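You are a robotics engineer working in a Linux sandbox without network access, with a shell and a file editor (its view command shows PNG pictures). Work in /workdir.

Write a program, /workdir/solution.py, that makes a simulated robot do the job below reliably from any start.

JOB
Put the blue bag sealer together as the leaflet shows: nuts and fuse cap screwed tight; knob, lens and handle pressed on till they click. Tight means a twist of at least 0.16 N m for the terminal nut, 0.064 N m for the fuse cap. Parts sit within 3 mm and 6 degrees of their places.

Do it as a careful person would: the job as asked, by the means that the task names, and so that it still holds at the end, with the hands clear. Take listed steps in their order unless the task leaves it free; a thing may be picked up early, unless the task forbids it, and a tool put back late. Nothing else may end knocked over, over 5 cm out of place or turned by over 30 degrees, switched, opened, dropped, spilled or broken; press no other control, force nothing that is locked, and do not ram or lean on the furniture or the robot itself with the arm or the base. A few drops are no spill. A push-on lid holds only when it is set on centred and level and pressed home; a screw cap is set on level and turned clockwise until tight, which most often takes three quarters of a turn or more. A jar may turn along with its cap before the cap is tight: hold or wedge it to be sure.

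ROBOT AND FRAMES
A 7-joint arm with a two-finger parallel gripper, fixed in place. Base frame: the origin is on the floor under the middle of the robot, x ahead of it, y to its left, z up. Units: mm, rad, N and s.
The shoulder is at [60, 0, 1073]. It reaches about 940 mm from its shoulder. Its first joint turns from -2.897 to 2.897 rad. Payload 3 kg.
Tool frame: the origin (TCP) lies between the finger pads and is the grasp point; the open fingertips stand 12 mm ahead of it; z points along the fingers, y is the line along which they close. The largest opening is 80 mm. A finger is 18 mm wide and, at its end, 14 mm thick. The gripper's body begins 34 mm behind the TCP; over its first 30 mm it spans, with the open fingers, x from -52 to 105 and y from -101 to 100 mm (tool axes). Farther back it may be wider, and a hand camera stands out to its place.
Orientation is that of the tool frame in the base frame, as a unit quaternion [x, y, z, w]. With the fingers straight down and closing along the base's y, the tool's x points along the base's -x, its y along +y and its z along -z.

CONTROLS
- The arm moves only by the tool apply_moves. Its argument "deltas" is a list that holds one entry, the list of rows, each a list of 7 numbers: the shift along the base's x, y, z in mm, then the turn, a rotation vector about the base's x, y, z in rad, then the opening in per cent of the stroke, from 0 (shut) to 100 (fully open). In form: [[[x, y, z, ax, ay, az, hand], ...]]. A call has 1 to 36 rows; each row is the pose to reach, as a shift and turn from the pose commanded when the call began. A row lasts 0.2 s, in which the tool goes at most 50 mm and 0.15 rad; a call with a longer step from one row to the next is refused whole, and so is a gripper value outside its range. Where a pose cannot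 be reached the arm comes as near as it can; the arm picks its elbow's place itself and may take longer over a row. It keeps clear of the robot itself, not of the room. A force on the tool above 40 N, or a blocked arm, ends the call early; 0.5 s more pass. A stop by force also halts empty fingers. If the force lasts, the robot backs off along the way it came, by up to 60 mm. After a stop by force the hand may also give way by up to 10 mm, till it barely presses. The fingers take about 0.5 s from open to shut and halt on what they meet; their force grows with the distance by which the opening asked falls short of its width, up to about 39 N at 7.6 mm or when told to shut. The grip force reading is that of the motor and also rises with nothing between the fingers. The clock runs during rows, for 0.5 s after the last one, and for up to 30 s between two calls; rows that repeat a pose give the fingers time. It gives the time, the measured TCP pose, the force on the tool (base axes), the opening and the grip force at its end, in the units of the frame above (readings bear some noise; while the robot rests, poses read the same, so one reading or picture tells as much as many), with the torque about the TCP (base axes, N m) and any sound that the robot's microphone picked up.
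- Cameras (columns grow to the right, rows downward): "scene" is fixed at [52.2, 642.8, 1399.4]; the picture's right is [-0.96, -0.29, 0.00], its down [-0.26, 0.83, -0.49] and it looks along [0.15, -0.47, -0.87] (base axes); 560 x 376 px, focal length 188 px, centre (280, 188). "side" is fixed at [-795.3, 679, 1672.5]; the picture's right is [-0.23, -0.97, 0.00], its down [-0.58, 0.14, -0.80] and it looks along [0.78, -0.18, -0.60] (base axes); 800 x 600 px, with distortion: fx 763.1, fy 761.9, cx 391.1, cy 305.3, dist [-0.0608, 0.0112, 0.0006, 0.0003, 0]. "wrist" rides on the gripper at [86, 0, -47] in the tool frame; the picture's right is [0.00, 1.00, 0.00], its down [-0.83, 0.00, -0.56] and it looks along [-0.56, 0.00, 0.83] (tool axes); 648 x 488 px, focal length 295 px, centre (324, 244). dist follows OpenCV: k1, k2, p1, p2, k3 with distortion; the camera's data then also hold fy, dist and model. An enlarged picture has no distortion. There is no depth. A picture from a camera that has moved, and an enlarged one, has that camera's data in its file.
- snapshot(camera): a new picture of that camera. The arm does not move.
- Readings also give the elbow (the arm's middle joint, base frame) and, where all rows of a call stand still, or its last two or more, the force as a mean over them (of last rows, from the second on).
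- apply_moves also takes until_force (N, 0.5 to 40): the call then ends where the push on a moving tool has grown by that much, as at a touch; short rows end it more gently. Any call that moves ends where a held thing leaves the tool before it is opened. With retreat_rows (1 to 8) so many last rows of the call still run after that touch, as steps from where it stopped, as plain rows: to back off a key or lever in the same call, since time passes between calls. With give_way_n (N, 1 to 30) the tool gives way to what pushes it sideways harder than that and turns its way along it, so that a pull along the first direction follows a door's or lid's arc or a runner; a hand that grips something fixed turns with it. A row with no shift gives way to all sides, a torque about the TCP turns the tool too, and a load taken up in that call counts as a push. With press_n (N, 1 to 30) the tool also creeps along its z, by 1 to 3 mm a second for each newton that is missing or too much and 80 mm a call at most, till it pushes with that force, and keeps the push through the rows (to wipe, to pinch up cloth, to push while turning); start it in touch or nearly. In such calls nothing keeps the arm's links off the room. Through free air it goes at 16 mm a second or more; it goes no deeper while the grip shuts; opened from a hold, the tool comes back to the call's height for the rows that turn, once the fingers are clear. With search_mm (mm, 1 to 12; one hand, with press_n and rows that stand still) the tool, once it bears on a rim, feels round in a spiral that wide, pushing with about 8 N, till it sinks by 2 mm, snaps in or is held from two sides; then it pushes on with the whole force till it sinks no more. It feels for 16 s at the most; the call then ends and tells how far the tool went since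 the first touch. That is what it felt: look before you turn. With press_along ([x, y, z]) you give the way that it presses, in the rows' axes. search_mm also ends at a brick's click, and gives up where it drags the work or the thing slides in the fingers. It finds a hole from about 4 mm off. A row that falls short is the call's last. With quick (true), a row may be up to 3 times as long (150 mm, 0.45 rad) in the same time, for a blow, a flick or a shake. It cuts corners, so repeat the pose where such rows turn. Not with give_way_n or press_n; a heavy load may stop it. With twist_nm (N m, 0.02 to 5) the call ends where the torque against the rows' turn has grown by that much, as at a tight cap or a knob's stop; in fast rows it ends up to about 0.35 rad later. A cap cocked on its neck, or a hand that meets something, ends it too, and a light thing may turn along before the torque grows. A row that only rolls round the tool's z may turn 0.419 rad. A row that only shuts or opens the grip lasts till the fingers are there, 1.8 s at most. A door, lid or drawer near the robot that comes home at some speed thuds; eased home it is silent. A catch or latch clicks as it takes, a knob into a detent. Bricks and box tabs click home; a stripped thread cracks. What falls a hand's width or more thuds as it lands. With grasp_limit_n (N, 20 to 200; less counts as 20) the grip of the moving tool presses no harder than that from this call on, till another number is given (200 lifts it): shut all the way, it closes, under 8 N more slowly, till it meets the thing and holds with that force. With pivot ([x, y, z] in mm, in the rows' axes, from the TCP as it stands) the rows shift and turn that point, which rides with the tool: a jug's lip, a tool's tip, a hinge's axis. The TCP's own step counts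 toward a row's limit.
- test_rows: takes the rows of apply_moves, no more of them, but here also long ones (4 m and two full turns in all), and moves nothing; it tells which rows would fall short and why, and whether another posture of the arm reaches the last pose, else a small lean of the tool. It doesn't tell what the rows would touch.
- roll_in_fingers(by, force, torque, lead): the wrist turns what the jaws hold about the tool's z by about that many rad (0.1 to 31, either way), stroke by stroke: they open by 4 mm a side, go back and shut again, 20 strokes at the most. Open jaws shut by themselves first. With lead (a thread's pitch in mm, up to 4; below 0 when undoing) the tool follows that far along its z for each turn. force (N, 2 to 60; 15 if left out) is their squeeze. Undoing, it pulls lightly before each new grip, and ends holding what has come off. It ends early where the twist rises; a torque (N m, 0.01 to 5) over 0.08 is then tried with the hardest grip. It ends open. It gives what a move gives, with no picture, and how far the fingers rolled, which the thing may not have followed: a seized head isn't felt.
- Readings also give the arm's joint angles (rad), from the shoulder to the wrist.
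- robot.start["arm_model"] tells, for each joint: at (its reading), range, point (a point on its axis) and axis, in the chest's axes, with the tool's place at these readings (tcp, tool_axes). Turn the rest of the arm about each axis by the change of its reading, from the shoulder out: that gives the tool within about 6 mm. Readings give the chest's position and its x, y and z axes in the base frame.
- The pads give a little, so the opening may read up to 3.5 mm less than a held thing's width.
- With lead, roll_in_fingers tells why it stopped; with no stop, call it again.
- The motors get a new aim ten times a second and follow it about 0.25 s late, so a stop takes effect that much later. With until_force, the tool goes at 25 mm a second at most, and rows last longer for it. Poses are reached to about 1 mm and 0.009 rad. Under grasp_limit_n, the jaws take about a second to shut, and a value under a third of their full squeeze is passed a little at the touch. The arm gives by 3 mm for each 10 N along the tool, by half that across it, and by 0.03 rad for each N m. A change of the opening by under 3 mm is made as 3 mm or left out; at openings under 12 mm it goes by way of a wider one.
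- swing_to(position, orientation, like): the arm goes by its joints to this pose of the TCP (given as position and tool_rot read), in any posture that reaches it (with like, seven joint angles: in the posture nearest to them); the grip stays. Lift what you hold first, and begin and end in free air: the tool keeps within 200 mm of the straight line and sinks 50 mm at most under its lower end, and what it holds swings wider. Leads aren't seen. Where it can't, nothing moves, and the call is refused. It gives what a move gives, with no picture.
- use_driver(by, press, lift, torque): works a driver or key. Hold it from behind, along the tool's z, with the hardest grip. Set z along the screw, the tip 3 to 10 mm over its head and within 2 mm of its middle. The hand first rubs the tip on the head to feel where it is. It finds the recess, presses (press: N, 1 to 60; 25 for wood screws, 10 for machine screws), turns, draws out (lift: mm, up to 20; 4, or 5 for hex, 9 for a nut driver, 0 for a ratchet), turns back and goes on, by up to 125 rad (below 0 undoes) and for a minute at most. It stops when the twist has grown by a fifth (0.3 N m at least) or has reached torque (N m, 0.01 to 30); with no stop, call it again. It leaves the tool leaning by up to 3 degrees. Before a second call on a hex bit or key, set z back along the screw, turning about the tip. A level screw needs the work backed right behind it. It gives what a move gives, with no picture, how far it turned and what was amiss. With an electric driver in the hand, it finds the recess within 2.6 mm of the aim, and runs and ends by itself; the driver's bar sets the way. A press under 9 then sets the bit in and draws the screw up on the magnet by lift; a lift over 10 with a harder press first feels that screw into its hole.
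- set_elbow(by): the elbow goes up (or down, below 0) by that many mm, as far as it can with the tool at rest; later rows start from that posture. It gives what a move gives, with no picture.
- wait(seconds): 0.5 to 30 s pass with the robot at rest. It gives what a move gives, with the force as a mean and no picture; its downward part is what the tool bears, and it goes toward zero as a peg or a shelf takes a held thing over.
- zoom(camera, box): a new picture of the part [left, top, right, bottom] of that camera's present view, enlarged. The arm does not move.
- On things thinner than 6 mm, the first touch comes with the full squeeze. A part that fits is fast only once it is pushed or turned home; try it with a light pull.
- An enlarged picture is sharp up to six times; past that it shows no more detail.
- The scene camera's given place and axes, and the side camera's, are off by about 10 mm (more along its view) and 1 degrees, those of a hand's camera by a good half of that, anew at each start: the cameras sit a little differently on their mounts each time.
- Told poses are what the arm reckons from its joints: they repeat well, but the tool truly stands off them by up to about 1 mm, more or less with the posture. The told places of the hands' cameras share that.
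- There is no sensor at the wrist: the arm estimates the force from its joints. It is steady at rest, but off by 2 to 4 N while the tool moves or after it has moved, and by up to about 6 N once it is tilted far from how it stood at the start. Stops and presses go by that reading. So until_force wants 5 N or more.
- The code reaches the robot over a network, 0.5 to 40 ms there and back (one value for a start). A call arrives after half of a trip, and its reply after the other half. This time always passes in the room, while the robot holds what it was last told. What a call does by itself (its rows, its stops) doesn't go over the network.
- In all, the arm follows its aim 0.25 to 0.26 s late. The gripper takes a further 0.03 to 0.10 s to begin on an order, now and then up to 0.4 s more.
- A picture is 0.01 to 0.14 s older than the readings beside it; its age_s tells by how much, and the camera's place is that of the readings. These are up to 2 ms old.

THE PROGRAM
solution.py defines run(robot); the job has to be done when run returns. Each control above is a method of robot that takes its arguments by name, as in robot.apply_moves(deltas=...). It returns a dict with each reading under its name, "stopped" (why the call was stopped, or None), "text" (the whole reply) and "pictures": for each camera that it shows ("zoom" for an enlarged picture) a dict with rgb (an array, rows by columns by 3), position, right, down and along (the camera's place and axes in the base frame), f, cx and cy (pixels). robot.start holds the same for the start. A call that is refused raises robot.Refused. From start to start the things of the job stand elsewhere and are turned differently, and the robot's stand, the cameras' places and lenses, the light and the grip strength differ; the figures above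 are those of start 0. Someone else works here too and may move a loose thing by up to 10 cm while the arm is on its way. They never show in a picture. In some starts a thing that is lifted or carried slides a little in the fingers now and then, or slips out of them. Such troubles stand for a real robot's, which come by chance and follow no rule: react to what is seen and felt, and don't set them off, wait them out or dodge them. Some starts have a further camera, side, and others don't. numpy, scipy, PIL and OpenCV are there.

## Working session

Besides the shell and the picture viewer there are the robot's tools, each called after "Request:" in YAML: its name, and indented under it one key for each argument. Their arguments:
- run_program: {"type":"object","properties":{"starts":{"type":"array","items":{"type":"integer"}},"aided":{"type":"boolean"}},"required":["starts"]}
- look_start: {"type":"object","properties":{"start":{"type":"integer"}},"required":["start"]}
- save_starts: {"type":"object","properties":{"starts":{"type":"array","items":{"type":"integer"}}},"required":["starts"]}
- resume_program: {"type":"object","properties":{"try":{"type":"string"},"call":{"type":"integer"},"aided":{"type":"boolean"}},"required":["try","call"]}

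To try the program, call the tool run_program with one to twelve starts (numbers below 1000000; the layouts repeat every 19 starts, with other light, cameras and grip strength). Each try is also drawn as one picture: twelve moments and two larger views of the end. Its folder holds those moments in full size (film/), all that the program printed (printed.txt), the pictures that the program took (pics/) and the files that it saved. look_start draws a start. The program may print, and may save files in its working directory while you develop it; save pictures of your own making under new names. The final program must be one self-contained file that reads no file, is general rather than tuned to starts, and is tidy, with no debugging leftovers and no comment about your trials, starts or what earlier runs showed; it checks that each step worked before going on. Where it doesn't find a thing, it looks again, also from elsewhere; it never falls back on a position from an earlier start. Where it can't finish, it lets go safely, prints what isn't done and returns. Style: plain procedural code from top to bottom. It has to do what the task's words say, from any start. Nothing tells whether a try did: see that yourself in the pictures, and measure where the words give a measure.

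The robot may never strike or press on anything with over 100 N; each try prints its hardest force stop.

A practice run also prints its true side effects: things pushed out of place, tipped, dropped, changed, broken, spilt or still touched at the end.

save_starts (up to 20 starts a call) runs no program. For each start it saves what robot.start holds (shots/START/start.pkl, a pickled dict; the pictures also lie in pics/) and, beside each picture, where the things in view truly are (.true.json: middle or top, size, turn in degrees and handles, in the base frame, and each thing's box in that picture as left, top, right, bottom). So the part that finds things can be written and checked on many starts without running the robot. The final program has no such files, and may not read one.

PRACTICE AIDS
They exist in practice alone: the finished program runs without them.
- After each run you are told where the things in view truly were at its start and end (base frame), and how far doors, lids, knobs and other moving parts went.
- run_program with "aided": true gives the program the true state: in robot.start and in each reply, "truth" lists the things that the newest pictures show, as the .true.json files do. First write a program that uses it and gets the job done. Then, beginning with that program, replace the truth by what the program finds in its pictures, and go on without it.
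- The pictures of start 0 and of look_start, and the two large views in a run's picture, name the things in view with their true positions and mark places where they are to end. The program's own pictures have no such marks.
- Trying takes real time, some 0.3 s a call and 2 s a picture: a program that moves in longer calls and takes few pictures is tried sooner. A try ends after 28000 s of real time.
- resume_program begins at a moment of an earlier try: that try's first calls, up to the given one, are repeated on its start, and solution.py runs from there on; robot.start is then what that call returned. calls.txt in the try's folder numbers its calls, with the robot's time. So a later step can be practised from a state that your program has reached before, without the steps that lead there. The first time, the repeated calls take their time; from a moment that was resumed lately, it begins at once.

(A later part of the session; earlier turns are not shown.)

```bash
cd /workdir && cat src/55_grips.py src/60_fetch.py
```

```text
# ---------------------------------------------------------------- choosing a grip

# How each part is gripped: its width there, the TCP's place in its frame, how far the fingertips then reach down
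# its sides, and the places along it between which the grip may shift.
GRIPS = {
    "bar": (22, (30, 0, 14), 6, (-90, 90)), "element": (6, (30, 0, 8.3), 4.7, (-90, 90)),
    "cover": (28.4, (30, 0, 10), 11.7, (-80, 80)), "rail": (13, (30, 0, 16), 5, (-70, 70)),
    "arm": (36, (20, 0, 31), 15, (10, 30)), "nut": (23, (0, 0, 15.5), 9.5, None), "fuse": (6.2, (0, 0, 32), 12, None),
    "cap": (23.3, (0, 0, 22), 14, None), "knob": (25, (0, 0, 15), 12, None), "lens": (17, (0, 0, 15), 10, None),
    "pin": (16, (0, -3, 3), 9, None), "handle": (46, (0, 0, 17), 11, None),
}
ROOM, CLASH = 10.0, 60.0
PIVOT = pose((0, 0, 7))
LEANS, PITCHES = (0, -0.08, -0.16, -0.24, 0.12, 0.24), (-0.53, -0.3, 0, 0.3, 0.6, 0.9)
ROLLS = {roll: pose(turn=(roll, 0, 0)) for roll in (0, -0.12, 0.12, -0.22, 0.22, -0.32, 0.32)}
ATTITUDES = np.array([hand_pose((0, 0, 0), 0, pitch) @ pose(turn=(roll, 0, 0))
                      for pitch, roll in grid_of(np.arange(-16, 25), np.arange(-28, 29)) * 0.05])
HEADROOM = np.array([-lowest_point(attitude, 30) for attitude in ATTITUDES])


def slant_of(name, up):
    """How far a part is from lying as it does in the sealer, given the vertical in its own frame."""
    if name == "pin":
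        return np.arcsin(np.clip(np.abs(up[..., 1]), 0, 1))
    return np.arccos(np.clip(np.abs(up[..., 2]) if name in REVERSIBLE else up[..., 2], -1, 1))


def symmetries(name):
    """The motions after which a part is the same."""
    turns = [level_pose((0, 0, 0), turn) for turn in np.arange(0, 6.2, PERIODS[name] or np.pi / 12)]
    return turns + [flipped(name, T) for T in turns if name in REVERSIBLE]


def pinches(name):
    """The places to pinch a part: a cost, the hand's pose in the part's frame, the width and the fingertips' reach."""
    width, place, overlap, span = GRIPS[name]
    if span:
        return [(0.05 * abs(along - place[0]) + cost, hand_pose((along, 0, place[2]), heading), width, overlap)
                for along in np.arange(span[0], span[1] + 1, 10)
                for cost, heading in ((0, np.pi), (20, 0))[:1 + (name == "arm")]]
    if name == "pin":
        return [(0, hand_pose(place, np.pi / 2), width, overlap), (8, hand_pose(place, -np.pi / 2), width, overlap)]
    if name == "handle":
        return [(0, hand_pose(place, 0), width, overlap), (5, hand_pose(place, np.pi / 2), 72, overlap)]
    return [(0.4 * lower, hand_pose(place - lower * UP, 0), width, overlap + lower)
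            for lower in ((0, 5, 10) if name == "fuse" else (0,))]


def side_pinches(name):
    """Further places to pinch a part that has to be tipped over."""
    width, _, overlap, span = GRIPS[name]
    if name == "pin":
        return [(0, pose(turn=(-np.pi / 2, 0, 0)) @ hand_pose((0, 0, 62), heading), 6, 10) for heading in (1.57, -1.57)]
    if name == "element":
        return [(0, hand_pose((along, 0, 8.3), 0), 16, overlap) for along in (-122, -116, -110, 110, 116, 122)]
    if not span:
        return []
    low, high = 15 * (name == "arm"), FACES[name][1]
    sides = [(np.pi / 2, width, high - low), (-np.pi / 2, width, high - low), (np.pi, high - low, width)]
    return [(0.05 * abs(along), pose((along, 0, (low + high) / 2), (turn, 0, 0))
             @ hand_pose((0, 0, depth / 2 + FINGERTIP - min(overlap, 8)), heading), across, min(overlap, 8))
            for along in np.arange(-span[1], span[1] + 1, 20) for turn, depth, across in sides for heading in (0, np.pi)]


def pinch_variants(name, overlap, leans):
    """Ways to lean and shift the hand on a pinch: a cost, the lean, the change of pose and how deep the pads bite."""
    contact, variants = np.outer(np.arange(FINGERTIP - overlap, 20), UP), []
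    lifts = np.arange(0, 5 if name == "arm" else 11, 1 if name in ("fuse", "lens") else 2)
    for lean, lift, aside in grid_of(leans, lifts, (0,) if PERIODS[name] else (0, -3, 3)):
        change = PIVOT @ pose(turn=(0, lean, 0)) @ inverse(PIVOT) @ pose((aside, 0, -lift))
        x, _, z = apply(inverse(change), contact).T
        variants.append((1.5 * lift + 0.8 * abs(aside), lean, change, np.minimum(9 - np.abs(x), FINGERTIP - z).max()))
    return [variant for variant in variants if variant[3] > 1.4]


def grip_choices(job, part, places, most_lean, most_roll, price):
    """The ways to grip the part, the cheapest first: a cost, the hand's pose in the part's frame, the part's pose in the
    hand once the fingers have shut and squared it, its width and the hand's roll. Price tells the cost of the latter pose."""
    name, usual, choices = part["name"], yaw_of(job["case"]) + np.pi / 2 + 0.4, []
    for cost, pinch, width, overlap in places:
        for same in symmetries(name):
            hand = part["pose"] @ same @ pinch
            plumb = np.arctan2(-hand[2, 0], -hand[2, 2])
            leans = [lean for lean in np.r_[LEANS, wrap(plumb + np.array(PITCHES))]
                     if abs(lean) <= most_lean and -0.6 < wrap(lean - plumb) < 1 and abs(hand[2, 1]) < 0.6]
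            for extra, lean, change, bite in pinch_variants(name, overlap, leans):
                held = inverse(pinch @ change)
                extra += cost + price(held) + 1.5 * abs(wrap(heading_of(hand) - usual)) + 4 * abs(wrap(lean - plumb))
                choices += [(extra + 35 * abs(roll) + 4 * max(0, 4 - bite + abs(roll) * width / 2),
                             same @ pinch @ change @ rolled, held, width, roll) for roll, rolled in ROLLS.items()
                            if not roll or abs(roll) <= most_roll and abs(lean) < 0.3 and bite - abs(roll) * width / 2 > 2]
    return sorted(choices, key=lambda choice: choice[0])


def best_attitude(name, held, slant):
    """The cost of letting a part go so that it comes to lie better than at that slant, and the hand's attitude for it."""
    tipping = np.arctan2(*np.ptp(BODIES[name][:, 1:], axis=0))
    limit = (tipping if slant < np.pi - tipping else np.pi - tipping) - 0.15
    ups = ATTITUDES[:, 2, :3] @ held[:3, :3]
    slants = slant_of(name, ups)
    costs = 25 * slants + 200 * (slants > limit) + HEADROOM + 300 * np.abs(ups[:, 0]) * (name in LONG)
    return costs.min(), ATTITUDES[costs.argmin()]


def seat_for(job, part, held):
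    """The part's seat, turned in the way that suits the hand best among those that fit."""
    seat = job["case"] @ part["seat"]
    period = PERIODS[part["name"]]
    turn = wrap(yaw_of(job["case"]) + part["heading"] + part["swing"] - heading_of(seat @ inverse(held)))
    return seat @ pose(turn=(0, 0, period * np.round(turn / period) if period else turn))


def crowding(job, hand, width, points):
    """The cost of the hand coming close to things; it is high where it would touch them."""
    opening = min(STROKE, width + ROOM)
    if not within_reach(hand) or lowest_point(hand, opening) < job["case"][2, 3] + 0.3:
        return np.inf
    gap = clearance(hand, opening, points, width - 4)
    return 2 * max(0.0, 3 - gap) + CLASH * (gap < 0.3)


def crowding_at_seat(job, part, held, width, points):
    """The cost of the hand coming close to things at the seat, and the swing from its usual heading that helps most."""
    costs = []
    for swing in np.arange(-4, 5) * np.pi / 6 if held[2, 2] > -0.9 and not PERIODS[part["name"]] else [0.0]:
        hand = raised(seat_for(job, dict(part, swing=swing), held) @ inverse(held), stop_distance(part, held) + 0.5)
        depth = np.clip(-0.2 - clearance(hand, width + 6, points, width - 4), 0, 4) if within_reach(hand) else np.inf
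        costs.append((20 * depth + abs(swing), swing))
    return min(costs)


def choose_grip(job, part):
    """The best way to grip the part: the hand's pose in the part's frame ("hand"), the part's pose in the hand ("held"),
    its width, the most that the fingers may read on it ("widest"), whether the hand stays clear of other things,
    whether the part can go straight to its seat or has to be set down first, and the swing at the seat.
    None if the hand can't get at the part."""
    name, points, best = part["name"], obstacles(job, part), {"cost": np.inf}
    here, there = (around(points, T[:3, 3], 215 if name in LONG else 170) for T in (part["pose"], job["case"] @ part["seat"]))
    slant, free_lean = slant_of(name, part["pose"][2, :3]), 0.3 if name in (*LONG, "pin") else np.pi
    limits = {"arm": (0.1, 0.0), "fuse": (1.25, 0.12)}.get(name, (min(free_lean, 0.5), 0.12))
    detour = 20 + 8 * part["set_downs"]
    plans = [(True, pinches(name), *limits, lambda held: 22 * np.arccos(-held[2, 2])),
             (False, pinches(name) + side_pinches(name), free_lean, 1, lambda held: detour + best_attitude(name, held, slant)[0])]
    for direct, *plan in plans:
        for cost, hand, held, width, roll in grip_choices(job, part, *plan) if best["cost"] > 35 else []:
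            if cost > best["cost"]:
                break
            crowd = crowding(job, part["pose"] @ hand, width, here)
            extra, swing = crowding_at_seat(job, part, held, width, there) if direct and cost + crowd < best["cost"] else (0, 0.0)
            if cost + crowd + extra < best["cost"]:
                best = {"cost": cost + crowd + extra, "hand": hand, "held": held, "width": width, "clear": crowd < CLASH,
                        "widest": width + 0.6 + 0.5 * width * abs(roll), "direct": direct, "swing": swing}
    return best if "hand" in best else None


def plain_holds(name, T, heading):
    """A few upright poses of the hand on a part that lies at T, each with the part's width."""
    if PERIODS[name] and slant_of(name, T[2, :3]) < 0.3:
        return [(raised(T @ pinch, 4 if name == "pin" else 2), width) for _, pinch, width, _ in pinches(name)]
    return [(hand_pose(apply(T, MIDDLES[name]) + FINGERTIP * UP, turn) @ pose((aside, 0, 0)), GRIPS[name][0])
            for turn, aside in grid_of(heading + np.arange(0, 6.2, np.pi / 4), (-3, 3))]


def ways_out(job, part, points):
    """The ways to shift a part to where the fingers can get round it: a cost, a frame under the part with its x
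    that way, and the shift."""
    name, middle = part["name"], apply(part["pose"], MIDDLES[part["name"]])
    body, ways = apply(part["pose"], BODIES[name]), []
    for heading in yaw_of(part["pose"] if name in LONG else job["case"]) + np.arange(0, 6.2, np.pi / 24):
        frame = level_pose((*middle[:2], body[:, 2].min()), heading)
        own, (x, y, z) = apply(inverse(frame), body), apply(inverse(frame), points).T
        in_the_way = (x > 0) & (np.abs(y) < own[:, 1].max() - 1.5) & (z > 2) & (z < max(6, own[:, 2].max()))
        shift = frame[:3, 0] * min(45.0, x[in_the_way].min(initial=999.0) - own[:, 0].max() - 15)
        if shift @ frame[:3, 0] > 15 and apply(inverse(job["counter"]), middle + shift)[1] > -175:
            after = min(crowding(job, *hold, points) for hold in plain_holds(name, shifted(part["pose"], shift), heading))
            room = np.hypot(x - np.linalg.norm(shift), y)[z > 2].min(initial=60.0)
            ways += [(after - 0.1 * room, frame, shift)] if after < CLASH else []
    return ways


def behind(own):
    """Poses of the shut fingers that push a part along x, each with a cost and its distance from the part."""
    return [(0.2 * abs(aside) + 5 * abs(pitch), hand_pose((own[:, 0].min() - 13, aside, FINGERTIP + 3), turn, pitch), 4)
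            for aside, turn, pitch in grid_of((0, -8, 8), (0, np.pi), (0, -0.15, 0.15, -0.3, 0.3))]


def on_top(own):
    """Like poses that draw a part along by pressing on its top."""
    top = own[own[:, 2] > own[:, 2].max() - 1.5]
    return [(0.2 * np.hypot(x, y), hand_pose(top.mean(axis=0) + (x, y, FINGERTIP - 2), turn), 0)
            for x, y, turn in grid_of(np.linspace(-1, 1, 5) * (0.3 * np.ptp(top[:, 0]) + 3), (-6, 0, 6), np.arange(8) * np.pi / 4)]


def choose_shove(job, part):
    """The best way to move a part out of a tight place with the shut fingers: the hand's pose to begin with,
    its distance from the part, and the part's shift. None if there is no such way."""
    body = apply(part["pose"], BODIES[part["name"]])
    points = around(obstacles(job, part), body.mean(axis=0), 220)
    ways, choices = sorted(ways_out(job, part, points), key=lambda way: way[0])[:12], []
    for touches in (behind, on_top):
        for cost, frame, shift in ways if not choices else []:
            for extra, touch, slack in touches(apply(inverse(frame), body)):
                hand = frame @ touch
                gap = min(clearance(shifted(hand, share * shift), 0, points) for share in (0, 0.5, 1))
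                if gap > 0.5 - 2 * (touches is on_top) and within_reach(hand):
                    choices.append((cost + extra - 2 * min(gap, 3) + abs(wrist_angle(hand)), hand, slack, shift))
    return min(choices, key=lambda choice: choice[0])[1:] if choices else None


# ---------------------------------------------------------------- fetching a part and setting it down

def screens_for(job, part):
    """The shapes that may hide some of the part."""
    stand = named(job, "stand")["pose"]
    screens = [(SHAPES["case"], job["case"])] + fitted_shapes(job)
    return screens + ([(SHAPES["stand"], stand)] if part["name"] == "fuse" and stand is not None else [])


def lose(part, place):
    """Notes that the part has to be looked for, round that place first."""
    part["pose"], part["last"] = None, place


def doubt(part):
    """Notes that the part is not where it was taken to be."""
    part["missed"].append(part["pose"][:3, 3])
    lose(part, part["pose"][:3, 3])


def look_closely(job, part, views):
    """Takes one more view of a loose part and corrects its pose; returns whether it is still there."""
    views.append(take_view(job))
    screens = screens_for(job, part)
    T, sure = max((pin_down(part["name"], part["pose"], views, span, screens=screens) for span in ((0, 0, 0), (6, 6, 2))),
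                  key=lambda found: found[1])
    _, still = pin_down(part["name"], T, views[-1:], (0, 0, 0), 0.0, screens)
    if min(sure, still) < (0.6 if FACES[part["name"]][0] == "black" and part["last"] is not None else 0.8) * SURE:
        return False
    part["pose"] = T
    return True


def look_from_above(job, part, hand, height, views):
    """Looks at the part with the open hand upright, that far over its pose; returns whether the part is there."""
    above = hand_pose(hand[:3, 3] + height * UP, heading_of(hand))
    above = above if within_reach(above) else raised(hand, height)
    job["opening"] = 100.0
    travel(job, clear_height(job, above, STROKE, obstacles(job, None)))
    return look_closely(job, part, views)


def feel_way(job, target, pace):
    """Goes to the target until the hand touches something; returns how far short of it the hand stays."""
    for _ in range(2):
        move(job, target, pace=pace, until_force=TOUCH)
        short = np.linalg.norm(tool_pose(job)[:3, 3] - target[:3, 3])
        if short < 1.5:
            break
    return short


def let_go(job):
    set_opening(job, job["reading"]["width"] + 8)
    back = backed(tool_pose(job), 22)
    move(job, back, raised(back, 23), pace=10)
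    set_opening(job, STROKE)
    job["held"] = None


def holding(job):
    return job["held"] is not None and job["reading"]["width"] > job["width"] - 2.5


def close_in(job, hand, opening):
    """Brings the fingers round a part; returns whether nothing was in their way."""
    job["opening"] = 100 * opening / STROKE
    near = clear_height(job, backed(hand, 28), opening, obstacles(job, None), MARGIN / 2)
    if near[2, 2] > -0.95:
        travel(job, near)
    else:
        move(job, near, pace=8)
    return feel_way(job, hand, 5) < 3.5


def shove(job, part):
    """Moves a part out of a tight place, if there is a way; returns whether there is."""
    way = choose_shove(job, part)
    if way is None:
        return False
    hand, slack, shift = way
    if close_in(job, hand, 0):
        move(job, shifted(tool_pose(job), shift + slack * unit(shift) - 0.7 * UP), pace=3, until_force=1.5 * TOUCH)
        part["pose"] = shifted(part["pose"], (tool_pose(job) - hand)[:3, 3] * (1, 1, 0) - slack * unit(shift))
        move(job, shifted(tool_pose(job), 2 * UP - slack * unit(shift)))
    move(job, backed(tool_pose(job), 40), pace=10)
    return True


def size_up(job, part):
    """Looks at the part twice on the way down; returns the grip for it, or None if it is not there to be taken."""
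    views, grip = [], None
    for height in (135, 45):
        grip = choose_grip(job, part)
        if grip is None or not look_from_above(job, part, part["pose"] @ grip["hand"], height, views):
            doubt(part)
            return None
    return grip


def grip_part(job, part):
    """Takes hold of the part, or makes room round it first. Returns whether it is in the fingers."""
    grip = size_up(job, part)
    if grip is None or not grip["clear"] and (part["name"] not in LONG or job["bumps"]) and shove(job, part):
        return False
    hand, width, opening = part["pose"] @ grip["hand"], grip["width"], min(STROKE, grip["width"] + ROOM)
    part.update(home=part["home"] if "home" in part else part["pose"], direct=grip["direct"], swing=grip["swing"])
    if close_in(job, hand, opening):
        shut = set_opening(job, 0, grasp_limit_n=200)
        if width - 4.5 < shut < grip["widest"]:
            job["held"], job["width"] = grip["held"], min(shut, width)
            job["held"][[0, 2], 3] += (inverse(tool_pose(job)) @ hand)[[0, 2], 3]
            return True
    if job["reading"]["width"] > width:
        job["bumps"].append(apply(tool_pose(job), grid_of((-6, 6), (-opening / 2 - 7, opening / 2 + 7), [FINGERTIP])))
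    else:
        doubt(part)
    job["opening"] = 100 * opening / STROKE
    let_go(job)
    return False


def see_held(job, part, view):
    """Corrects where the part sits in the fingers, in which it may have slid; returns whether it shows there."""
    name, start, screens = part["name"], view["tool"] @ job["held"], screens_for(job, part)
    closing = np.abs(job["held"][1, :3]) > 0.7
    freedom = np.r_[np.where(closing, 0.3, 1.0), np.where(closing, 0.02, 0.004) * telling_turns(name)]
    if not PERIODS[name]:
        freedom = np.array([1, 1, 0.5, 0.005, 0.005, 0])
    tilts = np.outer(np.linspace(-0.24, 0.24, 17), (0, 1, 0))
    slid = scan(SHAPES[name], start, [view], (3 * (name in LONG), 0, 9), 1.0, tilts, screens, view["tool"])
    T, share = fit_near_or_far(SHAPES[name], start, slid, view, freedom, screens, 0.8)
    if share > 0.35:
        job["held"] = inverse(view["tool"]) @ T
    return share > 0.25 and holding(job)


def tray_share(job, view):
    """How much of the knob tray's outline shows in its place."""
    return fit(SHAPES["tray"], named(job, "tray")["pose"], [view], (2, 2, 0.3, 0.001, 0.001, 0.01))[1]


def lift(job, part):
    """Lifts the gripped part clear; returns whether it has come along.
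    Where it sat on the knob tray's rim, it is set back at once if the tray comes up with it."""
    start, tray = tool_pose(job), named(job, "tray")["pose"]
    rim = BODIES["tray"][BODIES["tray"][:, 2] > RIM - 1]
    on_rim = tray is not None and len(around(apply(tray, rim), part["pose"][:3, 3], job["width"] / 2 - 5))
    before = tray_share(job, take_view(job)) if on_rim else 0.0
    move(job, clear_with_load(job, part, start, obstacles(job, part)), pace=6)
    view = take_view(job)
    if before > 0.3 and tray_share(job, view) < 0.6 * before:
        feel_way(job, start, 3)
        let_go(job)
        raise Trouble(f"the {part['label']} is stuck to the tray")
    return see_held(job, part, view)


def free_spot(job, part, points):
    """A pose from which an upright hand can take the part up: where it first lay, or on the counter before the case."""
    name, body = part["name"], BODIES[part["name"]]
    _, pinch, width, _ = min(pinches(name), key=lambda place: place[0])
    spots = [(crowding(job, part["home"] @ pinch, width, points), part["home"])]
    for x, y in grid_of(np.arange(-300, 301, 20), (-157, -130, -100)):
        T = job["counter"] @ pose((x, y, -body[:, 2].min()))
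        nearby = around(points, T[:3, 3], 260)
        if not (np.abs(apply(inverse(T), nearby) - MIDDLES[name])[:, :2] < np.ptp(body, axis=0)[:2] / 2 + MARGIN).all(axis=1).any():
            spots.append((crowding(job, T @ pinch, width, nearby) + 6 + 0.01 * abs(x), T))
    return min(spots, key=lambda spot: spot[0])[1]


def set_down(job, part):
    """Sets the held part down, as nearly the right way up as the hand can turn it.
    Returns the pose that it then has, or None if it is yet to tip over."""
    name, points = part["name"], obstacles(job, part)
    spot, attitude = free_spot(job, part, points), best_attitude(name, job["held"], slant_of(name, part["pose"][2, :3]))[1]
    choices = []
    for turn in np.arange(0, 6.2, np.pi if name in LONG else np.pi / 8):
        hand = level_pose((0, 0, 0), yaw_of(spot) - yaw_of(attitude @ job["held"]) + turn) @ attitude
        place = apply(spot, MIDDLES[name]) - apply(hand @ job["held"], MIDDLES[name])
        place[2] = apply(spot, BODIES[name])[:, 2].min() - apply(hand @ job["held"], BODIES[name])[:, 2].min()
        hand = clear_height(job, shifted(hand, place), job["width"] + ROOM, points, 1.0)
        cost = hand[2, 3] + 2 * abs(wrist_angle(hand) - wrist_angle(tool_pose(job))) + 500 * (not within_reach(hand))
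        choices.append((cost, hand, spot @ pose(MIDDLES[name], turn * UP) @ pose(-MIDDLES[name])))
    _, hand, resting = min(choices, key=lambda choice: choice[0])
    part["set_downs"] += 1
    there = transport(job, part, hand) and feel_way(job, hand, 3) < 10
    return resting if there and holding(job) and slant_of(name, (hand @ job["held"])[2, :3]) < 0.3 else None


def give_up_hold(job, part):
    """Sets the part down if it is still in the fingers, and lets go."""
    part["pose"] = set_down(job, part) if holding(job) else None
    part["last"] = apply(tool_pose(job) @ job["held"], MIDDLES[part["name"]])
    let_go(job)
```

```bash
cd /workdir && cat src/70_fitting.py src/80_main.py dev/common.py dev/exp7.py dev/drop.py dev/skip.py
```

```text
# ---------------------------------------------------------------- fitting a part

FORWARD = np.array([0.0, -1.0, 0.0])
ALONG, ACROSS = np.pi, np.pi / 2

# The side that each part comes from, its distance from its seat where it is lined up, and how near it has to come
# to where the hand stops to have found its way in.
APPROACHES = {
    "bar": (UP, 24, 3), "element": (UP, 17, 2.5), "nut": (UP, 14, 8.5), "cover": (UP, 13, 3),
    "rail": (UP, 16, 2), "fuse": (UP, 22, 4.5), "cap": (UP, 29, 5.5), "knob": (UP, 15, 6.5),
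    "lens": (UP, 14, 6.5), "arm": (UP, 45, 12), "pin": (FORWARD, 61, 2), "handle": (UP, 14, 4.5),
}

# How low over a part's seat the fingertips can go; the part settles the rest of the way when it is let go.
FLOORS = {"bar": 0.8, "element": 1.0, "cover": 0.0, "rail": 12.2, "fuse": 18.6}

# The arm hides the case below it, so the case is looked at from beside the arm's seat.
ARM_LOOKOUT = np.array([0.0, -70.0, 0.0])

# How far from its seat a part may seem to be and still sit right; most have 2.6 mm.
SEATED = {"bar": 4.0, "element": 4.5, "arm": 3.5}

# Threads: their pitch and the twist that they are turned to, a little over the one asked for.
THREADS = {"nut": (1.0, 0.19), "cap": (1.5, 0.085)}
CLICKING = ("knob", "lens", "handle")


def stop_distance(part, held):
    """How far from its seat the held part is where the hand stops."""
    tips = apply(inverse(held), grid_of((-8, 8), [0], [FINGERTIP]))
    return max(-0.5, FLOORS.get(part["name"], -np.inf) - tips[:, 2].min())


def hand_for(job, part, offset):
    """The hand's pose that has the held part at the offset from its seat (in the case's axes)."""
    return shifted(seat_for(job, part, job["held"]), job["case"][:3, :3] @ offset) @ inverse(job["held"])


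def off_seat(job, part, T):
    """How far a pose of the part is from its seat, in the case's axes."""
    return apply(inverse(job["case"] @ part["seat"]), T[:3, 3])


def see_arm(job, view, screens):
    """Corrects the pose of the fitted arm, which can swing a little on its pin."""
    arm, hinge = named(job, "arm"), job["case"] @ pose((HINGE_X, STRIP_Y, HINGE_Z))
    swings = np.outer(np.linspace(-0.02, 0.02, 11), UP)
    swung = scan(SHAPES["arm"], job["case"] @ arm["seat"], [view], (1, 1, 0), 1.0, swings, screens, hinge)
    arm["pose"], _ = fit_near_or_far(SHAPES["arm"], arm["pose"], swung, view, (0.3, 1, 0.3, 0.001, 0.001, 0.007), screens)


def see_work(job, part):
    """Looks at the held part and at the case; returns whether the case shows."""
    view = take_view(job)
    see_held(job, part, view)
    in_hand = [(SHAPES[part["name"]], view["tool"] @ job["held"])]
    case = see_case(job, view, in_hand)
    if part["name"] == "handle" and case:
        see_arm(job, view, in_hand)
    return case


def seat_shift(job, part):
    """How far the tab for the handle stands off its place, since the arm has some play on its pin."""
    if part["name"] != "handle":
        return np.zeros(3)
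    return off_seat(job, part, named(job, "arm")["pose"] @ pose((TAB_X, 0, 0))) * (1, 1, 0)


def gap_between(name, first, second):
    """The greatest distance between like points of a part in two poses."""
    return np.linalg.norm(apply(first, BODIES[name]) - apply(second, BODIES[name]), axis=1).max()


def line_up(job, part, offset):
    """Brings the held part, by sight, to the offset from its seat. Returns whether it is still held."""
    for _ in range(4):
        move(job, hand_for(job, part, offset + seat_shift(job, part)), pace=10, until_force=2 * TOUCH)
        if not holding(job):
            return False
        if part["name"] == "arm":
            see_held(job, part, take_view(job))
        else:
            see_work(job, part)
        wanted = hand_for(job, part, offset + seat_shift(job, part))
        if gap_between(part["name"], tool_pose(job) @ job["held"], wanted @ job["held"]) < (0.7 if part["name"] in LONG else 1.0):
            break
    return holding(job)


def carry(job, part):
    """Carries the lifted part to above its seat. Returns whether it is still held."""
    side, hover, _ = APPROACHES[part["name"]]
    for _ in range(3):
        if not transport(job, part, hand_for(job, part, side * hover + ARM_LOOKOUT * (part["name"] == "arm"))):
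            return False
        if see_work(job, part) or not holding(job):
            return holding(job)
        look_for_case(job)
    raise Trouble("the sealer's case does not show clearly")


def weave_arm_in(job, part):
    """Lowers the arm's hinge end into the bracket while swaying it from side to side, since the fit is close."""
    heights = np.arange(43, 32, -0.5)
    sways = 2.0 * np.sin(np.arange(len(heights)) * np.pi / 3)
    follow(job, [hand_for(job, part, (0, sway, height)) for sway, height in zip(sways, heights)], until_force=2 * TOUCH)


def outward_of(rail):
    """The way from the strip to the rail's seat, in the case's axes."""
    return unit(rail["seat"][:3, 3] - (STRIP_X, STRIP_Y, DECK))


def set_on(job, part):
    """Lines the held part up and feels it into its place. Returns whether it went in."""
    side, hover, inside = APPROACHES[part["name"]]
    across = np.array([(1, 0, 0), np.cross(side, (1, 0, 0))])
    for dither in np.array([(0, 0), (0, 0), (0, 0.8), (0, -0.8), (0.8, 0), (-0.8, 0)]) @ across:
        if not line_up(job, part, side * hover + dither):
            return False
        if part["name"] == "arm":
            weave_arm_in(job, part)
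        stop = stop_distance(part, job["held"])
        feel_way(job, hand_for(job, part, side * stop + dither + seat_shift(job, part)), 2.5)
        see_held(job, part, take_view(job))
        if not holding(job):
            return False
        if off_seat(job, part, tool_pose(job) @ job["held"]) @ side < stop + inside:
            if part["name"] == "rail":
                feel_way(job, hand_for(job, part, side * stop + 0.5 * outward_of(part)), 2.5)
            return True
    move(job, hand_for(job, part, side * hover), pace=10)
    return False


def see_at_seat(job, part):
    """Looks for the part on or just over its seat. Returns how far it is from sitting right, in mm."""
    view, shape = take_view(job), SHAPES[part["name"]]
    if not see_case(job, view, [(shape, job["case"] @ part["seat"])]):
        return None
    seat, screens = job["case"] @ part["seat"], screens_for(job, part)
    tilts = grid_of([0], np.linspace(-0.12, 0.12, 13), np.linspace(-0.05, 0.05, 5) if part["name"] in LONG else [0])
    perched = scan(shape, raised(seat, 8), [view], (6, 6, 10), 1.5, tilts, screens)
    freedom = (2, 2, 2, 0.01, 0.02, 0.02 * bool(PERIODS[part["name"]]))
    T, share = fit_near_or_far(shape, seat, perched, view, freedom, screens)
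    if share * min(1.0, colour_share(part["name"], T, [view]) / 0.2) < (0.2 if FACES[part["name"]][0] == "black" else 0.45):
        lose(part, seat[:3, 3])
        return np.inf
    part["pose"] = T
    return gap_between(part["name"], T, seat)


def wring(job, part):
    """Gives the part two last strokes with a hard grip, which end with the fingers slipping on it."""
    start = hand_pose(tool_pose(job)[:3, 3], yaw_of(job["case"]) + np.pi / 2 + 0.9)
    for _ in range(2):
        move(job, start)
        set_opening(job, 0, grasp_limit_n=38)
        stay(job, 3)
        move(job, start @ pose(turn=(0, 0, 1.5)), turn_pace=0.1)
        set_opening(job, GRIPS[part["name"]][0] + ROOM, grasp_limit_n=200)


def screw_tight(job, part):
    """Turns the part down its thread. Returns whether it is down and has stood the twist twice."""
    pitch, twist = THREADS[part["name"]]
    wrung = False
    for _ in range(7):
        rolled = command(job, "roll_in_fingers", by=3.0 if wrung else 5 * np.pi, force=20, torque=twist, lead=pitch)
        job["opening"] = 100 * rolled["width"] / STROKE
        move(job, hand_pose(tool_pose(job)[:3, 3], yaw_of(job["case"]) + np.pi / 2 + 0.3))
        if see_at_seat(job, part) is None or part["pose"] is None or not on_its_post(job, part):
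            return False
        height = max(0.0, off_seat(job, part, part["pose"])[2])
        place = apply(job["case"] @ part["seat"], np.add(GRIPS[part["name"]][1], height * UP))
        move(job, hand_pose(place, heading_of(tool_pose(job))), pace=3, until_force=TOUCH)
        if height < 1.2 and (rolled["stopped"] or wrung):
            wring(job, part)
            if wrung:
                return True
            wrung = True
    return False


def push_till_click(job, forces):
    """Pushes down with each of the forces in turn until a click has been heard."""
    for force in forces:
        if job["clicked"]:
            return
        start = tool_pose(job)
        bottom = raised(start, -3 - 0.3 * force)
        if not follow(job, path_between(start, bottom, 0.6, 0.1) + [bottom] + path_between(bottom, start, 4, 0.1),
                      until_force=force):
            move(job, start, pace=3)


def press_home(job, part):
    """Presses the part on, first in the fingers and then with their tips. Returns whether it clicked."""
    top = apply(tool_pose(job) @ job["held"], (0, 0, FACES[part["name"]][1]))
    push_till_click(job, (18, 28))
    if not job["clicked"]:
        let_go(job)
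        set_opening(job, 0)
        feel_way(job, hand_pose(top + (FINGERTIP - 3) * UP, heading_of(tool_pose(job))), 3)
        push_till_click(job, (25, 34))
    return job["clicked"]


def look_at_seat(job, part, turn):
    """Looks down at the part's seat with open fingers; returns how far the part is from sitting right."""
    heading, height = (ACROSS, 90) if part["name"] in LONG else (part["heading"], 50)
    for _ in range(2):
        place = apply(job["case"] @ part["seat"], GRIPS[part["name"]][1]) + height * UP
        travel(job, hand_pose(place, yaw_of(job["case"]) + heading + turn))
        gap = see_at_seat(job, part)
        if gap is not None:
            return gap
        look_for_case(job)
    raise Trouble("the sealer's case does not show clearly")


def inspect(job, part):
    """Whether the part sits on its seat; in doubt it is looked at from a second side."""
    return any(look_at_seat(job, part, turn) < SEATED.get(part["name"], 2.6) for turn in (0.0, 0.4))


def centre_arm(job):
    """Shuts the fingers round the handle, over its place, since the arm's free end may have swung aside on its pin."""
    handle = named(job, "handle")
    for _ in range(3):
        if close_in(job, job["case"] @ handle["seat"] @ hand_pose(GRIPS["handle"][1], ALONG), STROKE - ROOM):
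            set_opening(job, 0)
        let_go(job)
        view = take_view(job)
        see_case(job, view)
        see_arm(job, view, [(SHAPES["handle"], handle["pose"])])
        if abs(seat_shift(job, handle)[1]) < 1.8:
            return
    raise Trouble("the pressure arm does not stay over the strip")


def settle_rail(job, part):
    """Strokes the strip cover away from a rail that has caught on it, and presses the rail down with the fingertips."""
    outward = job["case"][:3, :3] @ outward_of(part)
    cover = shifted(job["case"] @ hand_pose((STRIP_X, STRIP_Y, DECK + 10 + FINGERTIP), ACROSS), -outward)
    rail = shifted(cover, 26 * outward)
    job["opening"] = 0.0
    travel(job, raised(cover, 25))
    feel_way(job, raised(cover, -0.5), 2.5)
    move(job, shifted(tool_pose(job), -3 * outward - 0.5 * UP), pace=1)
    move(job, raised(tool_pose(job), 20), raised(rail, 20), pace=10)
    feel_way(job, rail, 2.5)
    let_go(job)


def on_its_post(job, part):
    """Whether a part that is screwed or pressed on stands where only that is left to do."""
    x, y, z = off_seat(job, part, part["pose"]) - seat_shift(job, part)
    return part["name"] in (*THREADS, *CLICKING) and np.hypot(x, y) < 3 and z < APPROACHES[part["name"]][2] + 0.5


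def fit_part(job, part):
    """Fetches the part and fits it, trying again when it is lost or does not sit right."""
    name, job["bumps"] = part["name"], []
    for _ in range(10):
        if part["pose"] is None:
            look_for(job, part)
        if not grip_part(job, part):
            continue
        fast, job["clicked"] = name not in (*THREADS, *CLICKING), False
        if on_its_post(job, part) or lift(job, part) and part["direct"] and carry(job, part) and set_on(job, part):
            if not fast and tool_pose(job)[2, 2] < -0.998:
                fast = screw_tight(job, part) if name in THREADS else press_home(job, part)
            let_go(job)
        else:
            give_up_hold(job, part)
            if np.hypot(*off_seat(job, part, pose(part["last"]))[:2]) > 30:
                continue
        if fast and name in CLICKING:
            part.update(done=True, pose=job["case"] @ part["seat"])
            return
        seated = inspect(job, part)
        if not seated and name == "rail":
            settle_rail(job, part)
            seated = inspect(job, part)
        if seated and fast:
            part["done"] = True
            return
    raise Trouble(f"the {part['label']} does not sit right")


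# ---------------------------------------------------------------- the job

# The leaflet's steps: the part, its name in words, its seat in the case's frame and the hand's heading there.
STEPS = [
    ("bar", "insulating bar", (STRIP_X, STRIP_Y, DECK), ALONG),
    ("element", "heating element", (STRIP_X, STRIP_Y, DECK + 8), ALONG),
    ("nut", "terminal nut by the hinge", (STUD_X[0], STRIP_Y, DECK + 9), ACROSS),
    ("nut", "terminal nut at the free end", (STUD_X[1], STRIP_Y, DECK + 9), ACROSS),
    ("cover", "strip cover", (STRIP_X, STRIP_Y, DECK + 1), ALONG),
    ("rail", "back clamp rail", (STRIP_X, RAIL_Y[0] + 0.5, DECK), ALONG),
    ("rail", "front clamp rail", (STRIP_X, RAIL_Y[1] - 0.5, DECK), ALONG),
    ("fuse", "fuse", (FUSE_X, CONTROL_Y, DECK), ACROSS),
    ("cap", "fuse cap", (FUSE_X, CONTROL_Y, DECK + 8.5), ACROSS),
    ("knob", "timer knob", (TIMER_X, CONTROL_Y, DECK + 2), ACROSS),
    ("lens", "lamp lens", (LAMP_X, CONTROL_Y, DECK + 1.5), ACROSS),
    ("arm", "pressure arm", (0, STRIP_Y, HINGE_Z - 25), ALONG),
    ("pin", "hinge pin", (HINGE_X, STRIP_Y - 30.2, HINGE_Z), ACROSS),
    ("handle", "handle", (TAB_X, STRIP_Y, HINGE_Z + 10), ALONG),
]


def new_job(robot):
    job = {"robot": robot, "reading": robot.start, "opening": 100.0, "case": None, "held": None,
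           "clicked": False, "bumps": [], "backdrop": np.zeros((0, 3))}
    job["mount"] = job["told_mount"] = inverse(tool_pose(job)) @ told_camera(robot.start["pictures"]["wrist"])
    job["parts"] = [{"name": name, "label": label, "seat": pose(seat), "heading": heading}
                    for name, label, seat, heading in STEPS]
    job["things"] = [{"name": name} for name in ("tray", "rack", "stand")] + job["parts"]
    for thing in job["things"]:
        thing.update(pose=None, last=None, done=False, missed=[], set_downs=0)
    return job


def clear_away(job):
    """Puts back what is still held and lifts the hand clear."""
    if job["held"] is not None:
        give_up_hold(job, next(part for part in job["parts"] if not part["done"]))
    if job["case"] is not None:
        move(job, at_height(job, tool_pose(job), TRAVEL_HEIGHT + 60))


def run(robot):
    job = new_job(robot)
    try:
        survey(job)
        for part in job["parts"]:
            fit_part(job, part)
        centre_arm(job)
    except (Trouble, robot.Refused) as trouble:
        print(f"Stopped: {trouble}.")
    clear_away(job)
    missing = [part["label"] for part in job["parts"] if not part["done"]]
    print("Not fitted: " + ", ".join(missing) + "." if missing else "The sealer is put together.")


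# ======== DEV ========
import pickle,time,os,sys,traceback,re
np.set_printoptions(suppress=True,linewidth=200,precision=1)
NAME={'blue sealer case':'case','insulating bar':'bar','heating element':'element','clamp rail':'rail','strip cover':'cover','ceramic fuse':'fuse','blue pressure arm':'arm','hinge pin':'pin','terminal nut':'nut','fuse cap':'cap','timer knob':'knob','lamp lens':'lens','arm handle':'handle','knob tray':'tray'}
DEV=dict(n=0,views=[],fits=[],job=None,truth=None,log=open('dev.txt','w'),base=0,t0=time.time())
def say(*a,**k): print(*a,file=DEV['log'],flush=True,**k)
class Spy:
    def __init__(s,r): s.r=r; s.start=r.start; s.Refused=r.Refused
    def __getattr__(s,k):
        f=getattr(s.r,k)
        def g(**a):
            o=f(**a); DEV['n']+=1
            if DEV['n']>DEV.get('calls',1400) or time.time()-DEV['t0']>DEV.get('limit',2400): raise RuntimeError('dev guard')
            if o.get('truth') is not None: DEV['truth']=o['truth']
            if k not in('snapshot','zoom'):
                opt={x:y for x,y in a.items() if x!='deltas'}
                txt=[l for l in o['text'].split('\n') if not l.split(':')[0].strip() in('t','position','tool_rot','wrist_force','ft_torque','width','finger_force','joint angles','elbow','mean force','chest position','chest axes',"joints allow a turn about the tool's z of",'truth','','stops so far')]
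                if k!='apply_moves' or o['stopped'] or txt or DEV.get('all'):
                    j=DEV['job']; p=apply(inverse(j['case']),o['position']) if j and j.get('case') is not None and 'position' in o else ''
                    t=' '.join(txt).replace("the force on the tool changed by as much as was asked; the commanded pose now lies on the row's line, as far along as the tool got",'touch')
                    say('  #%d'%DEV['n'],k[:5],opt,p,'F',o.get('wrist_force'),'w',o.get('width'),'|',t[:420])
            return o
        return g
_take=take_view
def take_view(job):
    v=_take(job); v['n']=DEV['n']; DEV['last']=v
    w={k:x for k,x in v.items() if k not in('tones','colours','free','rgb')}; w['rgb']=cv2.imencode('.jpg',v['rgb'],[1,95,cv2.IMWRITE_JPEG_SAMPLING_FACTOR,cv2.IMWRITE_JPEG_SAMPLING_FACTOR_444])[1].tobytes(); w['truth']=DEV['truth']; DEV['views'].append(w)
    return v
_fit=fit
def fit(shape,start,views,*a,**k):
    T,q=_fit(shape,start,views,*a,**k)
    nm=[n for n in SHAPES if SHAPES[n] is shape]
    DEV['fits'].append((nm[0] if nm else '?',T,q,[v['n'] for v in views],[([n for n in SHAPES if SHAPES[n] is s][0],P) for s,P in k.get('screens',())],sys._getframe(3 if sys._getframe(1).f_code.co_name=='<listcomp>' else 1).f_code.co_name))
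    return T,q
def rel(T,ref):
    if T is None or ref is None: return 'None'
    D=inverse(ref)@T; return '%s %s'%(D[:3,3],(turn_of(D)*1000).round(0).astype(int))
def shares(k): return ' '.join('%.2f'%f[2] for f in DEV['fits'][k:])
def truth(job,*names):
    tr=DEV['truth']
    if tr is None: return
    for t in tr:
        if NAME.get(t['name']) in names:
            say('   TRUE',t['name'],apply(inverse(job['case']),t['centre']),'yaw',round(t['yaw']-np.degrees(yaw_of(job['case']))),'tilt',t['tilt'],np.array(t['foot_top_z'])-702)
def save_state(job,tag):
    if not os.path.exists('overview.pkl'): pickle.dump([{k:x for k,x in v.items() if k not in('tones','colours','free')} for v in job['overview']],open('overview.pkl','wb'))
    pickle.dump({k:v for k,v in job.items() if k not in('robot','reading','overview')},open('state_%s.pkl'%tag,'wb')); say('== state',tag,'after call',DEV['n'],'t',job['reading']['t'],'real',int(time.time()-DEV['t0']))
def dump():
    pickle.dump(dict(views=DEV['views'],fits=DEV['fits'],job={k:v for k,v in DEV['job'].items() if k not in('robot','reading','overview')}),open('log.pkl','wb'))
def resume(robot,path,call=0):
    robot=Spy(robot); job=pickle.load(open('/workdir/runs/'+path,'rb')); job.update(robot=robot,reading=robot.start); DEV['job']=job; DEV['n']=call
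    for t in job['things']: t.setdefault('set_downs',0)
    job['overview']=pickle.load(open('/workdir/runs/'+path.split('/')[0]+'/overview.pkl','rb'))
    for v in job['overview']: v.update(tones=tones_of(v['rgb']),colours=colours_of(v['rgb']))
    set_mount(job['overview'],job['mount']); return job
def wrapf(name,before=None,after=None):
    f=globals()[name]
    def g(job,*a,**k):
        c=before(job,*a) if before else None
        k0=len(DEV['fits']); r=f(job,*a,**k)
        if after: after(job,r,c,k0,*a)
        return r
    globals()[name]=g
wrapf('see_held',lambda j,*a:j['held'].copy(),lambda j,r,c,k,p,v:say('   held#%d'%v['n'],r,shares(k),rel(j['held'],c),'w',j['reading']['width']))
wrapf('see_case',lambda j,*a:j['case'].copy(),lambda j,r,c,k,v,*a:say('   case#%d'%v['n'],r,shares(k),rel(j['case'],c)))
wrapf('look_closely',lambda j,p,v:p['pose'].copy(),lambda j,r,c,k,p,v:say('   look#%d'%v[-1]['n'],r,shares(k),rel(p['pose'],c),'at',rel(p['pose'],j['case'])))
wrapf('grip_part',None,lambda j,r,c,k,p:say('  grip',r,'w',j['reading']['width'],'force',j['reading']['finger_force'],'at',rel(tool_pose(j),j['case']).split(']')[0],'heading %.2f'%wrap(heading_of(tool_pose(j))-yaw_of(j['case'])),'wrist %.2f'%wrist_angle(tool_pose(j))))
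wrapf('inspect',None,lambda j,r,c,k,p:(say('  INSPECT',p['name'],r,shares(k),rel(p['pose'],j['case']@p['seat'])),truth(j,p['name'])))
wrapf('see_at_seat',None,lambda j,r,c,k,p:say('   seat#%d'%DEV['n'],None if r is None else round(r,1),shares(k),rel(p['pose'],j['case']@p['seat'])))
def grip_text(j,p,r):
    h=p['pose']@r['hand']; o=min(80,r['width']+ROOM)
    return '%s %s cost %.0f lean/roll %.2f %.2f pitch %.2f head %.2f swing %.1f gap %.1f low %.1f'%(r['hand'][:3,3],'direct' if r['direct'] else '!! REGRASP',r['cost'],np.arctan2(r['held'][0,2],-r['held'][2,2]),(r['widest']-r['width']-.6)*2/r['width'],np.arcsin(h[2,0]),wrap(heading_of(h)-yaw_of(j['case'])),r['swing'],clearance(h,o,obstacles(j,p),r['width']-4),lowest_point(h,o)-j['case'][2,3])
wrapf('choose_grip',lambda j,p:time.time(),lambda j,r,c,k,p:say('   choice',grip_text(j,p,r) if r else '!! NONE','%.1fs'%(time.time()-c)))
wrapf('hunt_round',lambda j,*a:time.time(),lambda j,r,c,k,p,v,s,rad:say('   hunt',[x['n'] for x in v],s,int(rad),'-> %.2f'%r[1],rel(r[0],j['case']),'slant %.2f'%slant_of(p['name'],r[0][2,:3]),'%.1fs'%(time.time()-c)))
wrapf('set_down',None,lambda j,r,c,k,p:say('  !! SET_DOWN at',apply(inverse(j['case']),tool_pose(j)[:3,3]),'hand z',tool_pose(j)[2,:3].round(2).tolist(),'slant %.2f'%slant_of(p['name'],(tool_pose(j)@j['held'])[2,:3]),'low %.1f'%(apply(tool_pose(j)@j['held'],BODIES[p['name']])[:,2].min()-j['case'][2,3])))
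wrapf('transport',lambda j,p,t:time.time(),lambda j,r,c,k,p,t:say('   transport',r,apply(inverse(j['case']),tool_pose(j)[:3,3]),'%.1fs'%(time.time()-c)))
wrapf('set_on',None,lambda j,r,c,k,p:say('  set_on',r,off_seat(j,p,tool_pose(j)@j['held'])))
wrapf('look_for',lambda j,p:say('  !! LOOK_FOR',p['label']),lambda j,r,c,k,p:(say('  found',rel(p['pose'],j['case'])),truth(j,p['name'])))
wrapf('look_for_case',lambda j:say('  !! LOOK_FOR_CASE'))
wrapf('spot_loose_things',None,lambda j,r,c,k,v:say('  spotted',[(t['name'],None if t['pose'] is None else (*apply(inverse(j['case']),t['pose'][:3,3]).round().astype(int).tolist(),round(float(wrap(yaw_of(t['pose'])-yaw_of(j['case']))),2))) for t in j['things'] if not t['done']]))
wrapf('fit_part',lambda j,p:(save_state(j,str([q is p for q in j['parts']].index(True))),say('##',p['label'])))
_new=new_job
def new_job(robot):
    DEV['job']=_new(Spy(robot)); return DEV['job']
_run=run
def run(robot):
    try: _run(robot)
    except Exception: say(traceback.format_exc()); raise
    finally: dump()
wrapf('see_arm',None,lambda j,r,c,k,v,s:say('   arm#%d'%v['n'],shares(k),rel(named(j,'arm')['pose'],j['case']@named(j,'arm')['seat'])))
wrapf('settle_rail',lambda j,p:say('  !! SETTLE_RAIL'))
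wrapf('shove',lambda j,p:p['pose'].copy(),lambda j,r,c,k,p:say('  !! SHOVE',r,apply(inverse(j['case']),c[:3,3]),apply(inverse(j['case']),p['pose'][:3,3])))
wrapf('tray_share',None,lambda j,r,c,k,v:say('   tray#%d %.2f'%(v['n'],r)))

def run(robot):
    job=resume(robot,'025_start65/state_5.pkl',268); part=job['parts'][5]; DEV['all']=True
    job['opening']=100.; job['held']=None
    try:
        inspect(job,part)
        settle_rail(job,part)
        inspect(job,part)
    except Exception: say(traceback.format_exc())
    finally: dump()

# forced drops: opens the fingers part way along the first carry of a part
DEV.update(calls=2200,limit=3300,dropped=[],rng=None)
DROP_P=dict(bar=.5,element=.8,nut=.3,cover=.8,rail=.4,fuse=.7,cap=.7,knob=.7,lens=.7,arm=.7,pin=.7,handle=.7)
_transport=transport; _follow=follow
def transport(job,part,target):
    global follow
    if DEV['rng'] is None: DEV['rng']=np.random.default_rng(int(abs(job['mount'][:3,3]).sum()*1e4))
    if part['label'] in DEV['dropped'] or not part['direct']: return _transport(job,part,target)
    DEV['dropped'].append(part['label']); frac=DEV['rng'].uniform(.1,.95)
    if DEV['rng'].uniform()>DROP_P[part['name']]: return _transport(job,part,target)
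    def cut(job,poses,**k):
        n=max(1,int(frac*(len(poses)-2)))
        if not _follow(job,poses[:n],**k): return False
        job['opening']=min(100,(job['width']+14)/.8); _follow(job,poses[n:n+2])
        set_opening(job,0); say('  !! DROP',part['label'],'at',apply(inverse(job['case']),tool_pose(job)[:3,3]),'call',DEV['n']); save_state(job,'d%d'%len(DEV['dropped'])); return False
    follow=cut
    try: return _transport(job,part,target)
    finally: follow=_follow

def run(robot):
    job=new_job(robot); groups=[0,0,0,0,0,0,0,1,1,2,3,4,4,4]; dead=set()
    try:
        survey(job)
        for g,part in zip(groups,job['parts']):
            if g in dead: continue
            try: fit_part(job,part)
            except Trouble as t:
                say('TROUBLE',t); print('TROUBLE',t); dead.add(g)
                if job['held'] is not None: give_up_hold(job,part)
        if job["parts"][-1]["done"]: centre_arm(job)
        clear_away(job); say('END',[p['label'] for p in job['parts'] if not p['done']],'real',int(time.time()-DEV['t0']))
    except Exception: say(traceback.format_exc())
    finally: dump()
```

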